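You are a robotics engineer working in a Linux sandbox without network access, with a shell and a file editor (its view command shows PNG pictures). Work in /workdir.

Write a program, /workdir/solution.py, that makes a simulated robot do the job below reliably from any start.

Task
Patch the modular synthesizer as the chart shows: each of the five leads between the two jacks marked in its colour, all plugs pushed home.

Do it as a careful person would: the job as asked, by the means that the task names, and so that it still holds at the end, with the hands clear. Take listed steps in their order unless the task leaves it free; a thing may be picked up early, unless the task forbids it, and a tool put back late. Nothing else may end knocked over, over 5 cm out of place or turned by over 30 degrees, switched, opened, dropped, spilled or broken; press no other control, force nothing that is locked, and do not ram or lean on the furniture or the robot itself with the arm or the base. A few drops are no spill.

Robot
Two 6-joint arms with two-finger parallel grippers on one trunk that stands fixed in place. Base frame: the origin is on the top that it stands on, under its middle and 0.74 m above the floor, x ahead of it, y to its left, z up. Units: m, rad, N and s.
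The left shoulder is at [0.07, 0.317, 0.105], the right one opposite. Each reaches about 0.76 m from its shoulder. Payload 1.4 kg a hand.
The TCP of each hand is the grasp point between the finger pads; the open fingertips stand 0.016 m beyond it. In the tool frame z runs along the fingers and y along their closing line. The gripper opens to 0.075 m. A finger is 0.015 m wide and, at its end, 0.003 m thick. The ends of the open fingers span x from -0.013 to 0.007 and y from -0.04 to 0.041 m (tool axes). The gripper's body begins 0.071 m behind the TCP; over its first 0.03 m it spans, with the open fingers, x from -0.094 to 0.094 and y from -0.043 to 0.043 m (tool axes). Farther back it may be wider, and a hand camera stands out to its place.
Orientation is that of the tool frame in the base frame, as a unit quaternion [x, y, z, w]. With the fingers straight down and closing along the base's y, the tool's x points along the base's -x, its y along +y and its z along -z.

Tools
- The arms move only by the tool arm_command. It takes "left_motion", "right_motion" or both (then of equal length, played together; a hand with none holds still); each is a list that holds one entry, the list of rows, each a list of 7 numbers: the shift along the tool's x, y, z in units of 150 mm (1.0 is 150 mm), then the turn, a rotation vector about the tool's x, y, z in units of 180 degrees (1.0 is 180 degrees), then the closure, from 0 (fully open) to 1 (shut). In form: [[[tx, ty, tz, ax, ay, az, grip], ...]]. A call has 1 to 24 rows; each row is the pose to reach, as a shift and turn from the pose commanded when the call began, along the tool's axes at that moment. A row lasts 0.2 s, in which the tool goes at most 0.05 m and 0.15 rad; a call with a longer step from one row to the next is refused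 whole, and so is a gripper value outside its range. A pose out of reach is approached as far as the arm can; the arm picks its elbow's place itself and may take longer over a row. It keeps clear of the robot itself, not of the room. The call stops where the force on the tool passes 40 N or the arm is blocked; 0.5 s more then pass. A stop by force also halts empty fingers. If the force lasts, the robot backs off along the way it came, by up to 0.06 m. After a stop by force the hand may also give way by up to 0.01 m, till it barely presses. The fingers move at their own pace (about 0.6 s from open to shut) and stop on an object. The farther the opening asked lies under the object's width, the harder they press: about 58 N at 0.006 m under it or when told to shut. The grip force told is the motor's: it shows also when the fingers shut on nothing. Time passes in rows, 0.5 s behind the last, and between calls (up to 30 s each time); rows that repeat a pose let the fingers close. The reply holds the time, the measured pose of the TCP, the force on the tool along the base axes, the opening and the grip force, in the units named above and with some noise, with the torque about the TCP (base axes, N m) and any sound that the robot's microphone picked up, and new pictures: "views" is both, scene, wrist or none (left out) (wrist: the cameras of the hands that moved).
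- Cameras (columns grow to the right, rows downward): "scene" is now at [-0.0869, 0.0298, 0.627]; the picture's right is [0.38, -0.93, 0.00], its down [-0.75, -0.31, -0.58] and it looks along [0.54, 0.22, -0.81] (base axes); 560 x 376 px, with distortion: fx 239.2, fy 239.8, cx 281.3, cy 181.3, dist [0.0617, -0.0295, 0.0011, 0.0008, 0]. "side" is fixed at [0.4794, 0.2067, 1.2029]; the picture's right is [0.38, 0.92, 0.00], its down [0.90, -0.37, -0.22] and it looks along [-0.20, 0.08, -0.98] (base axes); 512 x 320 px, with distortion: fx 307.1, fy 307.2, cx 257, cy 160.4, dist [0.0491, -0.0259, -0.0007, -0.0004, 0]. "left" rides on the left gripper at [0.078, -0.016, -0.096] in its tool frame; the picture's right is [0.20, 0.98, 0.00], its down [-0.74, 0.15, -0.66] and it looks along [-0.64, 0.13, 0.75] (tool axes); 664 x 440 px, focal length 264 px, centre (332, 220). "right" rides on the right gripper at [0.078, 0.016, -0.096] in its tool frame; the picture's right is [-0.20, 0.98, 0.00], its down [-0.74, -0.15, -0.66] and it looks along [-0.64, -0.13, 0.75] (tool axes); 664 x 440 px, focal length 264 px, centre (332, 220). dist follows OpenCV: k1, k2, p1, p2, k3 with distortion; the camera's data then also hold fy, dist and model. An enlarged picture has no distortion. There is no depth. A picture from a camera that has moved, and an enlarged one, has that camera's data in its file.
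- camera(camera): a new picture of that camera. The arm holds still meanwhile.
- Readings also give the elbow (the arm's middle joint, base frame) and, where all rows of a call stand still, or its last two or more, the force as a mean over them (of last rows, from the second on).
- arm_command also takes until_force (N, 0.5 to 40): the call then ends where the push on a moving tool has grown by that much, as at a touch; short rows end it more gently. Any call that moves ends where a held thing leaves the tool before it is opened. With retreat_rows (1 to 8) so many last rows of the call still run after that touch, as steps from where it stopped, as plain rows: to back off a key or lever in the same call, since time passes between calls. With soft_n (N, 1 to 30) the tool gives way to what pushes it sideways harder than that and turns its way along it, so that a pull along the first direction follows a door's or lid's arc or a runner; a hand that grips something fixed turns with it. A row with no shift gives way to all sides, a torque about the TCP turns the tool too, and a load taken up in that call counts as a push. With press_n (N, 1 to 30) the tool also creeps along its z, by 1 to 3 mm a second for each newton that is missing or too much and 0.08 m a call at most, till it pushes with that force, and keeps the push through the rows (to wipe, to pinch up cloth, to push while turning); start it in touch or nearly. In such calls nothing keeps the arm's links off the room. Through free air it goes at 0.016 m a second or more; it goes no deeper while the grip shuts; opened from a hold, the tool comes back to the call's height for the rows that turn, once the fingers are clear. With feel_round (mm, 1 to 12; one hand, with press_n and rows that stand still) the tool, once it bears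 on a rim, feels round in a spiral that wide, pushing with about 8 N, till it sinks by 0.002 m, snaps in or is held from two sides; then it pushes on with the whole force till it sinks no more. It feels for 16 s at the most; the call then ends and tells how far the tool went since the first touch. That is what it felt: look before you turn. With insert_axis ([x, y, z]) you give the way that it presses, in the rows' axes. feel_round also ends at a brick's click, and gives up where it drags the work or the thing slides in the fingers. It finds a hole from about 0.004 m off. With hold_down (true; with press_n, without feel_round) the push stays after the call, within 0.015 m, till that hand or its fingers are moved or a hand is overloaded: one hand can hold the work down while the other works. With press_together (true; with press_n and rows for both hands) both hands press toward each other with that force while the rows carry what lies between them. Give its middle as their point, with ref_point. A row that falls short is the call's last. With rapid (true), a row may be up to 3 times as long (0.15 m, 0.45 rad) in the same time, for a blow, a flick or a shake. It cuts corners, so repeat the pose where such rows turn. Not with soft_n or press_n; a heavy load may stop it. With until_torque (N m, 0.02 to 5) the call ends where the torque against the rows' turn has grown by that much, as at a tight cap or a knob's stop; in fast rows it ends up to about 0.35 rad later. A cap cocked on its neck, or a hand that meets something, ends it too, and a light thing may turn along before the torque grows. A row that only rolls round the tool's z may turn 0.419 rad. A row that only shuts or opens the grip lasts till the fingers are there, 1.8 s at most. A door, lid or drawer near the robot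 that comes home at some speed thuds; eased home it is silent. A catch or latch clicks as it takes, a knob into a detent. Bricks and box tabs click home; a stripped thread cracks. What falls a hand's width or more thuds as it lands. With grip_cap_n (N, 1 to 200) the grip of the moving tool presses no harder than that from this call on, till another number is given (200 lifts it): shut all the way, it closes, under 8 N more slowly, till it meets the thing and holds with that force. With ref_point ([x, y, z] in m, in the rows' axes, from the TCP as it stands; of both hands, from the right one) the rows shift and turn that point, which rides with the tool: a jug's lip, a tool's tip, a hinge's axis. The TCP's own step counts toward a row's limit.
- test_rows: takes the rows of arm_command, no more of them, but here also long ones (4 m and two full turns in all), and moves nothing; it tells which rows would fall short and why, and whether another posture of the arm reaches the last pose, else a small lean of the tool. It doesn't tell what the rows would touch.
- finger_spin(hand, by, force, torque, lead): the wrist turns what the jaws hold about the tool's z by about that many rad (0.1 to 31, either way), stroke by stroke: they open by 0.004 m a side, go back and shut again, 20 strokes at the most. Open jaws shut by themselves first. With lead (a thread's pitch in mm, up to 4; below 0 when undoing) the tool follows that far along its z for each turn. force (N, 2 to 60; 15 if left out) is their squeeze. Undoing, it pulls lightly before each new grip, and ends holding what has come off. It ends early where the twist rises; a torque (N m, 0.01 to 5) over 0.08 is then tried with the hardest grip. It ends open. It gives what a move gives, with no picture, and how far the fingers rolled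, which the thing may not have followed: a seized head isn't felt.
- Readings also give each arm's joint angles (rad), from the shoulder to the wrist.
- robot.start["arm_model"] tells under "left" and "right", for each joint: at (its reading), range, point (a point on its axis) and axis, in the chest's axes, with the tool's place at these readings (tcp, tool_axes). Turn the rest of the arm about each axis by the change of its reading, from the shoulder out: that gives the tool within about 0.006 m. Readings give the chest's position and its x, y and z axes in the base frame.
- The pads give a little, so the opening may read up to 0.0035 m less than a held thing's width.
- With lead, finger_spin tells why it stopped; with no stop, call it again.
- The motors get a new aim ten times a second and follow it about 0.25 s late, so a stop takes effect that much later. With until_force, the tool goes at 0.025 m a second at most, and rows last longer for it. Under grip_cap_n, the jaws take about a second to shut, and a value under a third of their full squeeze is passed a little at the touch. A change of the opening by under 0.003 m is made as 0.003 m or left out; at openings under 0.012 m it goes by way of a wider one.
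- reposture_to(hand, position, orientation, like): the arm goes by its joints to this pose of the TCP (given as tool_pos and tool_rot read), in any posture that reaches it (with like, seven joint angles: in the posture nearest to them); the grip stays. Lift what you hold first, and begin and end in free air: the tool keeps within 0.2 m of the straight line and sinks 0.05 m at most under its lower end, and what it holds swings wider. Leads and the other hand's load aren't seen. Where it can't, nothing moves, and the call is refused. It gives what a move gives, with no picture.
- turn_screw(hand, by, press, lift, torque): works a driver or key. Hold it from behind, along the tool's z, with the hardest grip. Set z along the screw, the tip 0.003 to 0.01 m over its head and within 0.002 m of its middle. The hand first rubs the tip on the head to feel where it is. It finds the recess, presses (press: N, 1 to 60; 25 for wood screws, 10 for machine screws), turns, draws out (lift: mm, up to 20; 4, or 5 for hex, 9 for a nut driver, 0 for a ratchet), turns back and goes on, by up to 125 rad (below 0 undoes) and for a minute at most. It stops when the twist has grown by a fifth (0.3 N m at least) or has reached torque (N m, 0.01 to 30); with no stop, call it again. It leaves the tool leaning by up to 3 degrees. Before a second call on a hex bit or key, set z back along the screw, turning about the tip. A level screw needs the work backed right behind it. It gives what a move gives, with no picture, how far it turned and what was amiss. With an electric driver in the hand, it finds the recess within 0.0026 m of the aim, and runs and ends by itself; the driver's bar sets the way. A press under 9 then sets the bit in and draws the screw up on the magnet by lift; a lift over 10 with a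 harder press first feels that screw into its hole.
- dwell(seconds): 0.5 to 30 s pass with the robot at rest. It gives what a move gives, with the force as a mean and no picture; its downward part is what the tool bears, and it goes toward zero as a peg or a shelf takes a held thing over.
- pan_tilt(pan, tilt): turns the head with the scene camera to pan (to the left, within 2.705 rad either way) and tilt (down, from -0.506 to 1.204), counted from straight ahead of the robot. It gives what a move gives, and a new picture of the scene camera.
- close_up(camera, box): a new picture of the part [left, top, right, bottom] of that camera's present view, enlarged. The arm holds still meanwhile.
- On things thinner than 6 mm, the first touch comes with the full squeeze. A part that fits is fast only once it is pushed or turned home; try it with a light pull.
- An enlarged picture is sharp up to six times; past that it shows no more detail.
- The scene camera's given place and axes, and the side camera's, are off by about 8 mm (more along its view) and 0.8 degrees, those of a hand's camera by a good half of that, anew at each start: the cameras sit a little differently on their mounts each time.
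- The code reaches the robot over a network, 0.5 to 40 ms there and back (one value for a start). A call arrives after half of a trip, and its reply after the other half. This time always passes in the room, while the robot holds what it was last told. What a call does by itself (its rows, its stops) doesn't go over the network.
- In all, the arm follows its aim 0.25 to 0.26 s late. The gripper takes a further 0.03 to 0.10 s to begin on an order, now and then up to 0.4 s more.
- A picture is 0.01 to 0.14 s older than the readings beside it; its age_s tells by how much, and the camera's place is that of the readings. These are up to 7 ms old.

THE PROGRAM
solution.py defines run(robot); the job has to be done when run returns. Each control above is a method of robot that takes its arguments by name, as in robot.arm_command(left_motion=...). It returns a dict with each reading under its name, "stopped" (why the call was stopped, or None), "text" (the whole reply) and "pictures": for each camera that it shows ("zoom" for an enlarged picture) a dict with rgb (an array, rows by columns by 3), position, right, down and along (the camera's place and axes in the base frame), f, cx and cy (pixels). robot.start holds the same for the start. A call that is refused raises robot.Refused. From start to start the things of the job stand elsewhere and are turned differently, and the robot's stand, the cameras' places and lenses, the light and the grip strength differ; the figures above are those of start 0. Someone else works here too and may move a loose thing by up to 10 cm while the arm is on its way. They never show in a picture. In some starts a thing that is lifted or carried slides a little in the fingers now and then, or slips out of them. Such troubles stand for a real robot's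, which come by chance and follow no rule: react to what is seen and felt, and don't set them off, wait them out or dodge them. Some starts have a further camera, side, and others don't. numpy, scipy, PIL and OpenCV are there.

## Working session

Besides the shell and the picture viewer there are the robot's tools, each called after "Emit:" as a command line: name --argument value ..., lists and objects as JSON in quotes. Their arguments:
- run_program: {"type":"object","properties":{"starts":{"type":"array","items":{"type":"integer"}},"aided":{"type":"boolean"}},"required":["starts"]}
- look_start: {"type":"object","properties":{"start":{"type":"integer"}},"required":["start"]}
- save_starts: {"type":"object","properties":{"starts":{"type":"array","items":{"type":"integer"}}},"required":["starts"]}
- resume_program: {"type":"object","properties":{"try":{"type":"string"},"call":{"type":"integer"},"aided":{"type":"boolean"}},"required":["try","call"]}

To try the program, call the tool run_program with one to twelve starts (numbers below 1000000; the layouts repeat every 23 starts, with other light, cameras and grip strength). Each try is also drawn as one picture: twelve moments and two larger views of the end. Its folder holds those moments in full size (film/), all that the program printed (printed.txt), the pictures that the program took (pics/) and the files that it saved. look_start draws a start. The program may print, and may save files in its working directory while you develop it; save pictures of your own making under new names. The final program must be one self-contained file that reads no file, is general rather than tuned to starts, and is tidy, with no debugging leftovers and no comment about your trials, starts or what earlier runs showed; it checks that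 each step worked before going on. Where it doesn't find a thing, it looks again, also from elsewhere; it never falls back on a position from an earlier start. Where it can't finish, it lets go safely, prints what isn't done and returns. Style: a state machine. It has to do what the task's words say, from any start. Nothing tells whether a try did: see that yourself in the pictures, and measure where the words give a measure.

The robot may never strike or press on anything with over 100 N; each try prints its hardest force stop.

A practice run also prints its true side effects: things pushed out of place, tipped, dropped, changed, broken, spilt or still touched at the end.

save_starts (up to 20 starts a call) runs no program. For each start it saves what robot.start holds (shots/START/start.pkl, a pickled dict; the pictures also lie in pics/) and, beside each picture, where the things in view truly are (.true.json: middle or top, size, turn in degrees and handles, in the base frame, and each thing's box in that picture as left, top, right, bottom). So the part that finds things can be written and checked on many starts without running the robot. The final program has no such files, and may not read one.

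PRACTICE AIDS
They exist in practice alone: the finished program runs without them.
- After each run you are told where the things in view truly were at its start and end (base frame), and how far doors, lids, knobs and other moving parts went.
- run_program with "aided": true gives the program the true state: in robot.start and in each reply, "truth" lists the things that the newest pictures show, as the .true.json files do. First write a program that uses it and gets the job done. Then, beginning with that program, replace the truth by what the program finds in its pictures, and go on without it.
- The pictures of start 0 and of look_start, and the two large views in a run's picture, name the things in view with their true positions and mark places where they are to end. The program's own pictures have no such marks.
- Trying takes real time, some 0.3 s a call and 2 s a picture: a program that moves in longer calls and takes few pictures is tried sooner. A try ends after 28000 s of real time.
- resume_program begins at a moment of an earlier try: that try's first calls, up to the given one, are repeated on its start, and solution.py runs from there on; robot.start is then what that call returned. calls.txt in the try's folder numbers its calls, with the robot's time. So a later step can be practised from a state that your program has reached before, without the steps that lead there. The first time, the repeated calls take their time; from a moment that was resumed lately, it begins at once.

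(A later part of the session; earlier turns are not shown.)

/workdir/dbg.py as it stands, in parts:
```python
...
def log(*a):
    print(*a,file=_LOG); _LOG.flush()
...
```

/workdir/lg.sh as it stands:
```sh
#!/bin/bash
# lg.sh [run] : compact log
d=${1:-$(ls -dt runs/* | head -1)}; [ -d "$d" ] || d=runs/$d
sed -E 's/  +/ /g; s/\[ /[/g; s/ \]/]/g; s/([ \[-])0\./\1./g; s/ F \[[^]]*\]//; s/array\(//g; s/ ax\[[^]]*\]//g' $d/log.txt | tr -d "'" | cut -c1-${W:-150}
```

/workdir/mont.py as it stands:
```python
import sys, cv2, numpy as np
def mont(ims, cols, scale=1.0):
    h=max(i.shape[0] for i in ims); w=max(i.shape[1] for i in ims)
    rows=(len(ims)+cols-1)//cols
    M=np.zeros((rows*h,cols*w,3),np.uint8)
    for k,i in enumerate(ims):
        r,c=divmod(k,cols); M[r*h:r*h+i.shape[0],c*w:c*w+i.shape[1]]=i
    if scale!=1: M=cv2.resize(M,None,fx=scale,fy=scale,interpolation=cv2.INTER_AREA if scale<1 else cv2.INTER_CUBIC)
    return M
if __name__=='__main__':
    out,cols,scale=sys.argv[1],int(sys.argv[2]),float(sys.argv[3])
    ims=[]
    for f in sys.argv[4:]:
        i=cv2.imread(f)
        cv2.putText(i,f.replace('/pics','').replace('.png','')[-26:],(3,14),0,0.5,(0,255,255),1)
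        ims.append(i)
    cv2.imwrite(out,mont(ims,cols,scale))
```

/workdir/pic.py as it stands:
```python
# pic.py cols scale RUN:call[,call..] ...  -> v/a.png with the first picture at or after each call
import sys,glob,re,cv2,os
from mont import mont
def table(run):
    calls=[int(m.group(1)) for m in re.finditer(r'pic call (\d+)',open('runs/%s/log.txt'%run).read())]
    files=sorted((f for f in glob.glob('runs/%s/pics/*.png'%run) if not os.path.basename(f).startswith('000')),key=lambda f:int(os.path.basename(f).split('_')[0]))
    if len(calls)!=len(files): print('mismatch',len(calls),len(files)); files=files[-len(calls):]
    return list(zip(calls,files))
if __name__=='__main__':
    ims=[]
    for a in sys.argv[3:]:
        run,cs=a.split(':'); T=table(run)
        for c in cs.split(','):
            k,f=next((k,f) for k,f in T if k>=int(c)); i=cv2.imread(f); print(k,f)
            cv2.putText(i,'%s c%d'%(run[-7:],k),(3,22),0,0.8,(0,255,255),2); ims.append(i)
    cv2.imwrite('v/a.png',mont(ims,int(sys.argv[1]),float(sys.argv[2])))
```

View /workdir/v/a.png

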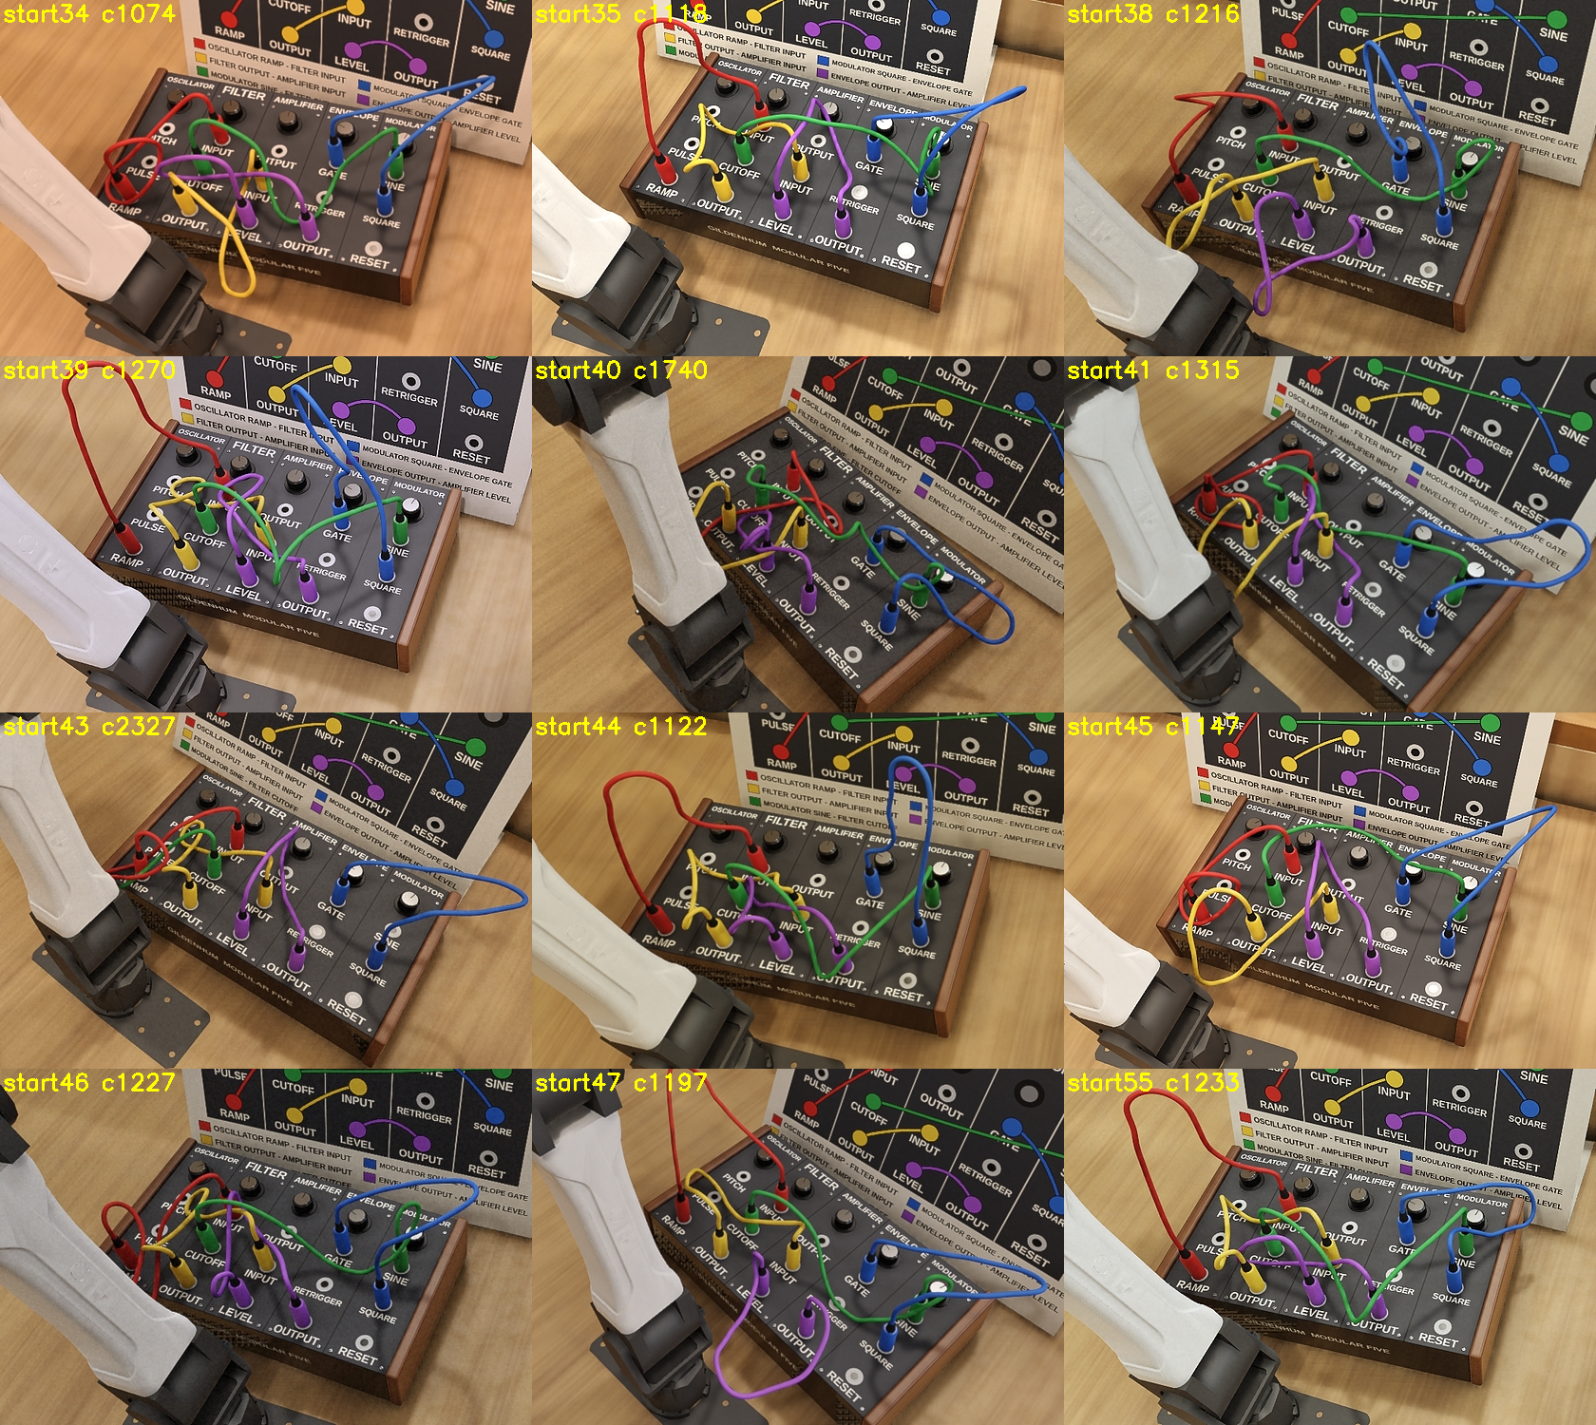

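```bash
cd /workdir; cat exp/full.py; cat > t48.py <<'E'
# head pictures after each seated plug
import re,glob,sys,cv2,numpy as np
from pic import table
from mont import mont
which=[int(k) for k in sys.argv[1].split(',')]; ims=[]
for d in sys.argv[3:]:
    run=d.split('/')[-1]
    L=open(d+'/log.txt').read().split('\n== ')
    ws=[k for k,b in enumerate(L) if b.startswith('withdraw ')]
    for n in which:
        k=ws[min(n,len(ws)-1)]; call=int(L[k].split()[3])
        c,f=next((c,f) for c,f in table(run) if c>call and f.endswith('zoom.png')); i=cv2.imread(f)[60:330,60:480].copy()
        cv2.putText(i,'%s %s c%d'%(run[9:],L[k].split()[1],c),(3,22),0,0.8,(0,255,255),2); ims.append(i)
cv2.imwrite('v/a.png',mont(ims,len(which),float(sys.argv[2])))
E
python3 t48.py 1,3,4,5,7 0.8 runs/038_start{34,38,40,41,45,47}
```

```text
_wrap(globals(),'caught_cords',lambda r,*a: log('      cords',[(int(np.degrees(bearing(w))),round(float(w[2]),1),int(np.degrees(bearing(n)))) for p,w,n in r]))
def run(robot):
    job=Job(Spy(robot)); drive(job,job.survey,hook=peek,until=lambda j,n: sum(j.hitches.values())>=14 or j.setbacks>12,calls=2400)
```

View /workdir/v/a.png

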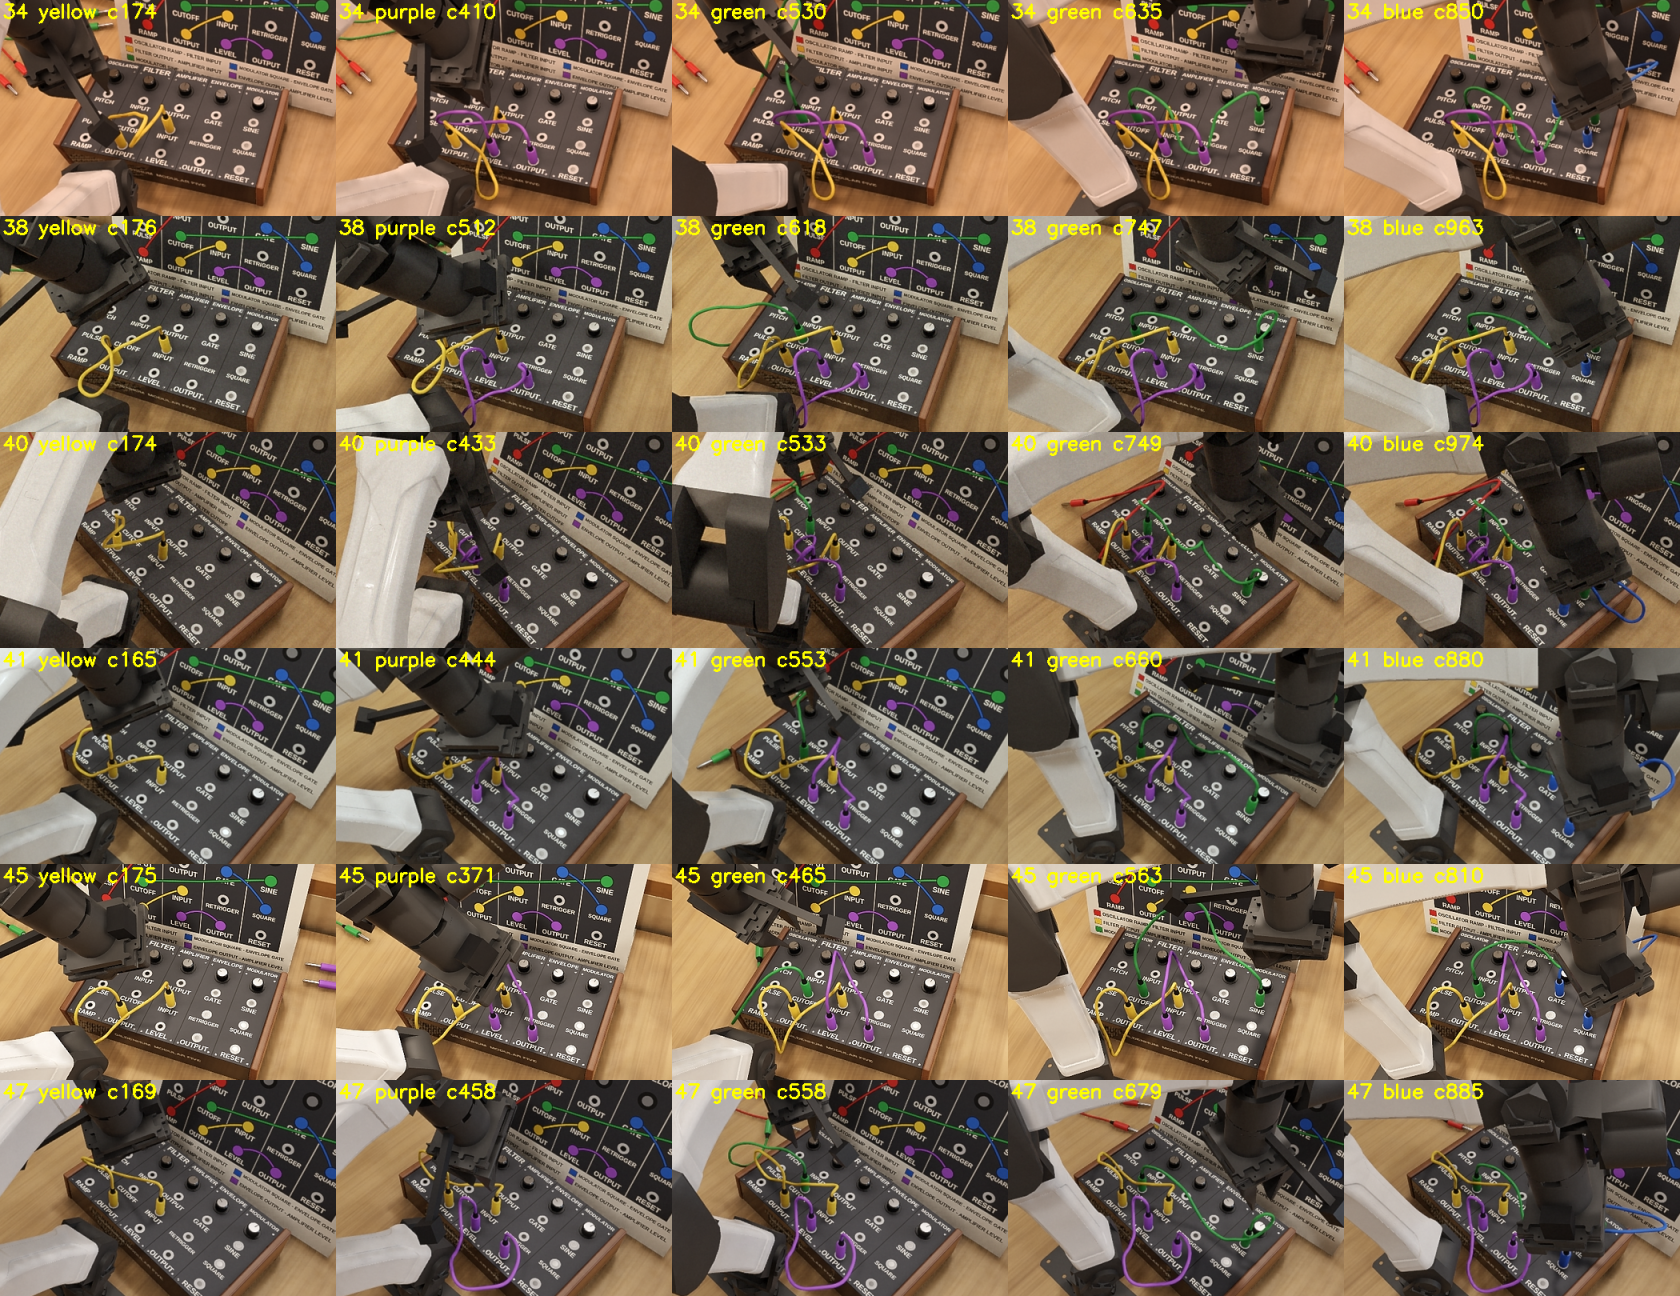

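```bash
cd /workdir; ./lg.sh 038_start43 | awk '/^==/{f=($5>=487&&$5<930)} f' | grep "^==\|loose\|grip\|HITCH\|pic call" | cut -c1-220 | head -150
```

```text
== choose_lead purple call 487 t504
== search green call 487 t504
 pic call 488 pan_tilt (g, [.453, .562, .007], 90) (g, [.414, .569, .007], 90)
 pic call 489 close_up scene (g, [.453, .562, .007], 90) (g, [.414, .569, .007], 90)
 loose []
 grip False
 pic call 497 close_up left (g, [.453, .562, .007], 90) (g, [.414, .569, .007], 90)
 loose [green [.4121 .5775 .0048] dir-98 pitch-90 s1.00, green [.4514 .5716 .0046] dir-97 pitch-90 s1.00]
 grip (left, True, .051, [10.0, 10.0], green [.4514 .5716 .0046] dir-97 pitch-90 s1.00, [.27, -.27, -.92]), -94)
== approach green call 497 t516
 pic call 501 close_up left (g, [.453, .562, .007], 90) (g, [.414, .569, .007], 90)
 loose [green [.4208 .5743 .0069] dir-98 pitch-91 s1.00, green [.4607 .5679 .0078] dir-97 pitch-91 s1.00]
 grip (left, True, .051, [10.0, 10.0], green [.4607 .5679 .0078] dir-97 pitch-91 s1.00, [.35, -.33, -.88]), -104)
== close_in green call 501 t524
 pic call 503 close_up left (g, [.453, .562, .007], 90) (g, [.414, .569, .007], 90)
 loose [green [.4608 .5673 .0095] dir-98 pitch-73 s0.98, green [.421 .5739 .0093] dir-98 pitch-85 s0.83]
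== take green call 505 t528
== choose_jack green call 509 t533
 pic call 510 close_up left (g, [.437, .579, .05], 85) (g, [.413, .57, .007], 90)
== turn_plug green call 510 t533
 pic call 528 close_up left (g, [.229, .428, .054], 57) (g, [.351, .537, .007], 90)
 pic call 530 close_up left (g, [.23, .42, .054], 56) (g, [.351, .536, .007], 90)
 pic call 532 close_up left (g, [.231, .415, .052], 42) (g, [.35, .533, .007], 90)
HITCH the plug has slipped
== recover green call 539 t563
== lift_clear green call 540 t564
 pic call 546 pan_tilt (g, [.249, .437, .007], 90) (g, [.316, .51, .007], 90)
 pic call 547 close_up scene (g, [.249, .437, .007], 90) (g, [.316, .51, .007], 90)
== choose_lead green call 547 t569
== inspect green call 547 t569
 pic call 553 close_up scene (g, [.249, .437, .007], 90) (g, [.316, .51, .007], 90)
== choose_lead green call 553 t574
== revisit purple call 553 t574
 pic call 563 camera left (p, [.159, .216, .075], 0) (p, [.163, .154, .074], 0)
== check purple call 564 t591
 pic call 566 camera left (p, [.159, .216, .075], 0) (p, [.163, .154, .074], 0)
== regrip purple call 566 t592
== press purple call 570 t596
== check purple call 579 t606
 pic call 581 camera left (p, [.16, .216, .074], 1) (p, [.163, .155, .074], 0)
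== regrip purple call 581 t607
== press purple call 585 t610
== check purple call 593 t620
 pic call 595 camera left (p, [.159, .217, .074], 0) (p, [.163, .155, .074], 0)
== withdraw purple call 595 t620
== lift_clear purple call 595 t620
 pic call 601 close_up scene (p, [.159, .216, .074], 0) (p, [.163, .155, .074], 0)
== choose_lead purple call 601 t625
== search green call 601 t625
 pic call 616 close_up left (g, [.249, .437, .007], 90) (g, [.316, .51, .007], 90)
 loose [green [.2395 .4357 .0045] dir-32 pitch94 s0.99, green [.2869 .5056 .0138] dir-5 pitch110 s0.71]
 grip (left, True, .051, [10.0, 10.0], green [.2395 .4357 .0045] dir-32 pitch94 s0.99, [.23, -.15, -.96]), -32)
== approach green call 616 t638
 pic call 632 close_up left (g, [.249, .437, .007], 90) (g, [.316, .51, .007], 90)
 loose [green [.2479 .4375 .0046] dir-34 pitch90 s1.00, green [.3111 .512 .0039] dir-22 pitch91 s0.98]
 pic call 633 camera left (g, [.249, .437, .007], 90) (g, [.316, .51, .007], 90)
 grip (left, True, .051, [10.0, 10.0], green [.2479 .4375 .0046] dir-34 pitch90 s1.00, [.23, -.15, -.96]), -34)
== close_in green call 633 t653
 pic call 635 close_up left (g, [.249, .437, .007], 90) (g, [.316, .51, .007], 90)
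 loose [green [.2475 .4382 .0049] dir-34 pitch91 s1.00]
== take green call 637 t657
== choose_jack green call 642 t662
 pic call 643 close_up left (g, [.234, .445, .065], 91) (g, [.317, .512, .007], 90)
== turn_plug green call 643 t662
 pic call 662 close_up left (g, [.228, .427, .055], 55) (g, [.328, .51, .007], 90)
 pic call 664 close_up left (g, [.228, .419, .055], 54) (g, [.328, .51, .007], 90)
 pic call 671 close_up left (g, [.23, .403, .063], 20) (g, [.331, .503, .008], 82)
 pic call 673 close_up left (g, [.23, .401, .063], 16) (g, [.331, .503, .008], 82)
 pic call 676 close_up left (g, [.223, .425, .062], 17) (g, [.331, .504, .008], 84)
== turn_plug green call 676 t692
== carry green call 676 t692
== take_aim green call 693 t708
 pic call 694 close_up left (g, [.2, .288, .127], 2) (g, [.274, .414, .028], 43)
 pic call 695 camera left (g, [.2, .288, .126], 2) (g, [.274, .414, .028], 43)
== align green call 695 t708
 pic call 699 camera left (g, [.199, .28, .11], 2) (g, [.31, .405, .008], 82)
 pic call 701 camera left (g, [.199, .281, .11], 2) (g, [.31, .405, .008], 82)
== enter green call 701 t712
 pic call 705 camera left (g, [.199, .282, .086], 2) (g, [.32, .406, .007], 90)
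== check green call 705 t716
 pic call 707 camera left (g, [.199, .282, .086], 1) (g, [.32, .406, .007], 90)
== regrip green call 707 t717
== press green call 711 t721
== check green call 717 t728
 pic call 719 camera left (g, [.199, .282, .074], 1) (g, [.32, .406, .007], 90)
== withdraw green call 719 t733
== lift_clear green call 719 t733
 pic call 725 close_up scene (g, [.199, .281, .074], 1) (g, [.32, .406, .007], 90)
== choose_lead green call 725 t737
== search green call 725 t737
 pic call 732 close_up left (g, [.199, .281, .074], 1) (g, [.32, .406, .007], 90)
 loose [green [.3201 .3949 .0073] dir16 pitch94 s1.00]
 grip False
 pic call 734 close_up left (g, [.199, .281, .074], 1) (g, [.32, .406, .007], 90)
 loose [green [.3253 .3949 .0079] dir15 pitch94 s1.00]
 grip False
 pic call 738 close_up left (g, [.199, .281, .074], 1) (g, [.32, .406, .007], 90)
 loose [green [.3128 .3983 .003] dir17 pitch91 s0.84]
 grip (left, True, .051, [2.0, 9.0], green [.3128 .3983 .003] dir17 pitch91 s0.84, [.28, -.32, -.9]), -155)
== approach green call 738 t757
 pic call 755 close_up left (g, [.199, .281, .074], 1) (g, [.32, .406, .007], 90)
 loose [green [.3171 .3961 .0054] dir16 pitch93 s0.95]
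 pic call 756 camera left (g, [.199, .281, .074], 1) (g, [.32, .406, .007], 90)
 grip False
== search green call 756 t772
 pic call 764 close_up left (g, [.199, .281, .074], 1) (g, [.32, .406, .007], 90)
 loose [green [.3106 .395 .0061] dir11 pitch98 s1.00]
 grip (left, True, .051, [2.0, 9.0], green [.3106 .395 .0061] dir11 pitch98 s1.00, [.53, -.35, -.77]), -165)
== approach green call 764 t781
 pic call 773 close_up left (g, [.199, .281, .074], 1) (g, [.32, .406, .007], 90)
 loose [green [.3176 .3963 .0075] dir14 pitch94 s0.82]
 pic call 774 camera left (g, [.199, .281, .074], 1) (g, [.32, .406, .007], 90)
 grip False
== search green call 774 t791
 pic call 783 close_up left (g, [.199, .281, .074], 1) (g, [.32, .406, .007], 90)
 loose [green [.3183 .3971 .0075] dir14 pitch93 s0.95]
 grip (left, True, .051, [2.0, 9.0], green [.3183 .3971 .0075] dir14 pitch93 s0.95, [.48, -.5 , -.72]), -167)
== approach green call 783 t798
 pic call 791 close_up left (g, [.199, .281, .074], 1) (g, [.32, .406, .007], 90)
 loose [green [.3167 .3965 .0108] dir15 pitch94 s0.90]
 pic call 792 camera left (g, [.199, .281, .074], 1) (g, [.32, .406, .007], 90)
 grip False
== search green call 792 t805
 pic call 801 close_up left (g, [.199, .281, .074], 1) (g, [.32, .406, .007], 90)
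 loose [green [.3099 .3968 .0057] dir14 pitch96 s0.97]
 grip (left, True, .051, [2.0, 9.0], green [.3099 .3968 .0057] dir14 pitch96 s0.97, [.3 , -.45, -.84]), -156)
== approach green call 801 t813
 pic call 813 close_up left (g, [.199, .281, .074], 1) (g, [.32, .406, .007], 90)
 loose [green [.3151 .3971 .0101] dir16 pitch95 s0.94]
 pic call 814 camera left (g, [.199, .281, .074], 1) (g, [.32, .406, .007], 90)
 grip (left, True, .051, [10.0, 10.0], green [.3151 .3971 .0101] dir16 pitch95 s0.94, [.33, -.43, -.84]), -132)
== close_in green call 814 t824
 pic call 816 close_up left (g, [.199, .281, .074], 1) (g, [.32, .406, .007], 90)
 loose [green [.3182 .3982 .0067] dir17 pitch93 s0.87]
== take green call 818 t828
== approach green call 823 t834
 pic call 825 close_up left (g, [.199, .281, .074], 1) (g, [.322, .405, .007], 90)
 loose [green [.3189 .3966 .0087] dir15 pitch94 s0.92]
 pic call 826 camera left (g, [.199, .281, .074], 1) (g, [.322, .405, .007], 90)
 grip False
== search green call 826 t835
 pic call 844 close_up left (g, [.199, .281, .074], 1) (g, [.322, .405, .007], 90)
 loose [green [.3066 .4042 .0049] dir15 pitch90 s0.79]
 grip (left, True, .051, [2.0, 9.0], green [.3066 .4042 .0049] dir15 pitch90 s0.79, [.19, -.36, -.91]), -152)
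== approach green call 844 t855
 pic call 862 close_up left (g, [.199, .281, .074], 1) (g, [.322, .405, .007], 90)
 loose [green [.3164 .396 .0085] dir14 pitch95 s0.93]
 pic call 863 camera left (g, [.199, .281, .074], 1) (g, [.322, .405, .007], 90)
 grip False
== search green call 863 t873
```

```bash
cd /workdir; python3 pic.py 3 0.8 038_start43:725,732,755,816,825,1950
```

```text
725 runs/038_start43/pics/774_zoom.png
732 runs/038_start43/pics/781_zoom.png
755 runs/038_start43/pics/804_zoom.png
816 runs/038_start43/pics/867_zoom.png
825 runs/038_start43/pics/876_zoom.png
1951 runs/038_start43/pics/2017_zoom.png
```

View /workdir/v/a.png

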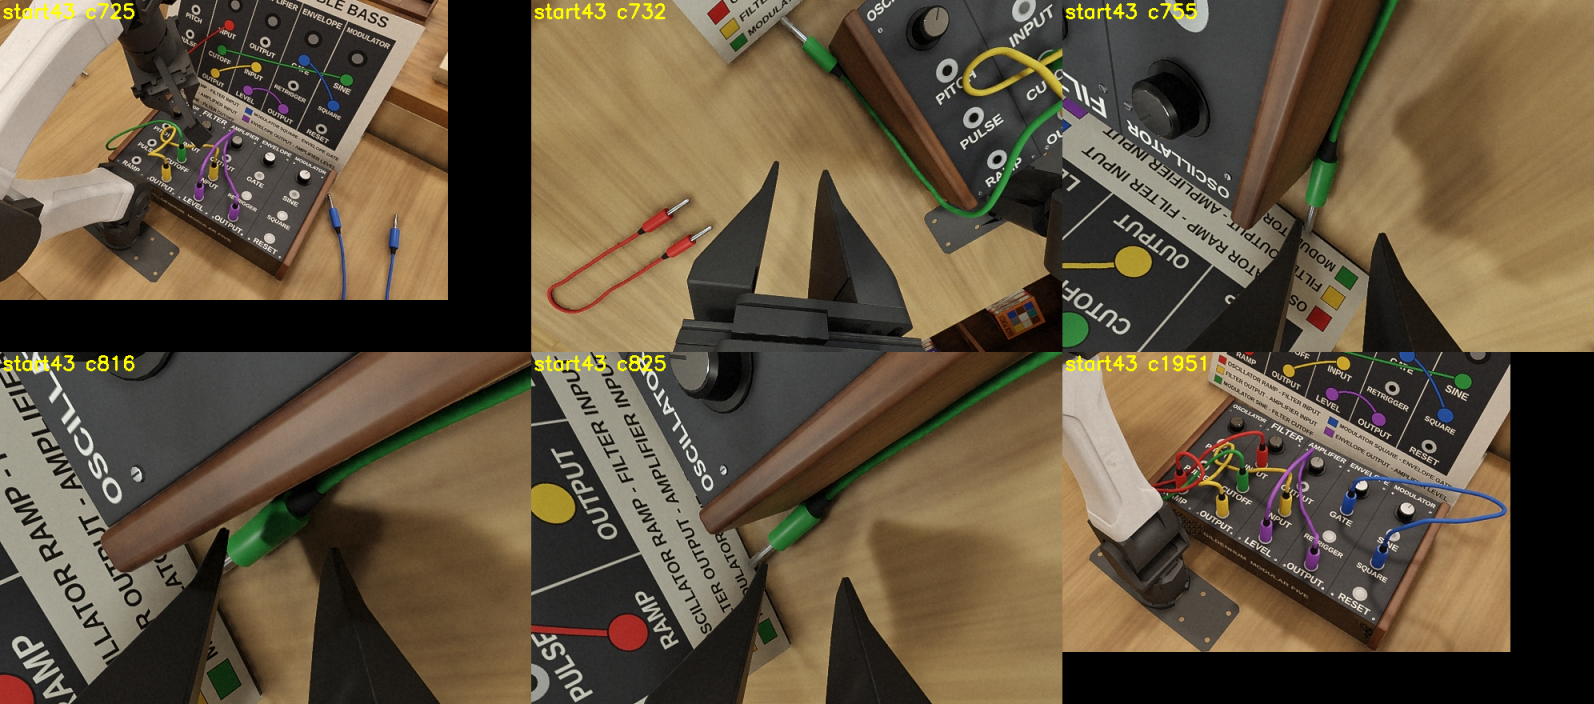

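```bash
cd /workdir; ./lg.sh 038_start40 | awk '/^==/{f=($5>=433&&$5<1200)} f' | grep "^== \(sea\|take \|lay\|turn\|lift\)\|loose\|grip\|HITCH" | cut -c1-200 | head -70; python3 pic.py 4 0.62 038_start40:440,533,597,749,974,1111,1125,1140
```

```text
== search green call 433 t464
 loose []
 grip False
 loose [green [.4219 .7262 .0017] dir-59 pitch89 s1.00, green [.3844 .7117 .002] dir-87 pitch90 s1.00]
 grip (left, True, .051, [10.0, 10.0], green [.4219 .7262 .0017] dir-59 pitch89 s1.00, [.24, .14, -.96]), -59)
 loose [green [.3869 .7136 .005] dir-87 pitch155 s1.00, green [.4251 .7288 .0039] dir-58 pitch98 s0.99]
 grip (left, True, .051, [10.0, 10.0], green [.4251 .7288 .0039] dir-58 pitch98 s0.99, [.16, .26, -.95]), -56)
 loose [green [.4231 .7312 .0028] dir-58 pitch105 s0.92, green [.3842 .7122 .0037] dir-79 pitch41 s0.67]
== take green call 451 t485
== turn_plug green call 456 t490
== turn_plug green call 486 t520
== regrip green call 513 t542
== lift_clear green call 526 t556
== search green call 533 t561
 loose []
 grip False
 loose []
 grip False
 loose [green [.1819 .5098 .0367] dir120 pitch-156 s0.79]
 grip (left, True, .051, [10.0, 10.0], green [.1819 .5098 .0367] dir120 pitch-156 s0.79, [-.04, -.3 , -.95]), -69)
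 loose [green [.1834 .5073 .0348] dir120 pitch-155 s0.89]
 grip (left, True, .051, [9.0, 2.0], green [.1834 .5073 .0348] dir120 pitch-155 s0.89, [.12, -.25, -.96]), -63)
 loose [green [.1844 .5097 .035] dir121 pitch-155 s0.50]
== take green call 575 t605
HITCH no plug seen in the hand
== lay_down green call 583 t612
== lift_clear green call 590 t620
== search green call 602 t628
 loose [green [.1741 .571 .0054] dir103 pitch-89 s1.00]
 grip (left, True, .051, [10.0, 10.0], green [.1741 .571 .0054] dir103 pitch-89 s1.00, [., ., -1.]), -72)
 loose [green [.1702 .575 .0089] dir101 pitch-126 s0.96]
 grip (left, True, .051, [10.0, 10.0], green [.1702 .575 .0089] dir101 pitch-126 s0.96, [., ., -1.]), -74)
 loose [green [.1701 .5764 .0101] dir101 pitch-125 s0.93]
== take green call 615 t645
== turn_plug green call 621 t650
== turn_plug green call 651 t678
== turn_plug green call 672 t700
== turn_plug green call 707 t731
== turn_plug green call 716 t739
== regrip green call 732 t753
== lift_clear green call 743 t765
== search blue call 749 t769
 loose [blue [.4697 -.0042 .0076] dir111 pitch-69 s0.97, blue [.3861 -.0089 .0072] dir121 pitch-77 s0.97]
 grip (left, True, .051, [10.0, 10.0], blue [.4697 -.0042 .0076] dir111 pitch-69 s0.97, [.4 , .09, -.91]), 103)
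 loose [blue [.3837 -.0012 .0063] dir117 pitch-97 s0.99, blue [.473 .0028 .0019] dir101 pitch-117 s0.95]
 grip (left, True, .051, [10.0, 10.0], blue [.473 .0028 .0019] dir101 pitch-117 s0.95, [.27, .06, -.96]), 101)
 loose [blue [.4689 .0016 .0056] dir103 pitch-105 s0.85]
== take blue call 762 t786
== turn_plug blue call 767 t790
== turn_plug blue call 803 t824
== regrip blue call 841 t854
== lift_clear blue call 854 t867
== search blue call 861 t873
 loose [blue [.2891 .0975 .0345] dir-95 pitch-174 s0.97]
 grip (left, True, .051, [10.0, 10.0], blue [.2891 .0975 .0345] dir-95 pitch-174 s0.97, [.01, .28, -.96]), 88)
 loose [blue [.2849 .1099 .032] dir-101 pitch-167 s0.95]
 grip (left, True, .051, [10.0, 10.0], blue [.2849 .1099 .032] dir-101 pitch-167 s0.95, [.04, .27, -.96]), 82)
 loose [blue [.2857 .1091 .0347] dir-102 pitch-167 s0.73]
== take blue call 881 t892
== turn_plug blue call 886 t896
== turn_plug blue call 919 t929
== regrip blue call 955 t962
== lift_clear blue call 967 t976
== search red call 974 t982
 loose []
 grip False
 loose []
 grip False
 loose [red [.1894 .556 .0202] dir112 pitch-141 s0.98]
 grip (left, True, .051, [10.0, 10.0], red [.1894 .556 .0202] dir112 pitch-141 s0.98, [., ., -1.]), -63)
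445 runs/038_start40/pics/486_zoom.png
533 runs/038_start40/pics/577_zoom.png
597 runs/038_start40/pics/643_zoom.png
749 runs/038_start40/pics/799_zoom.png
974 runs/038_start40/pics/1028_zoom.png
1111 runs/038_start40/pics/1167_zoom.png
1131 runs/038_start40/pics/1187_zoom.png
1142 runs/038_start40/pics/1198_zoom.png
```

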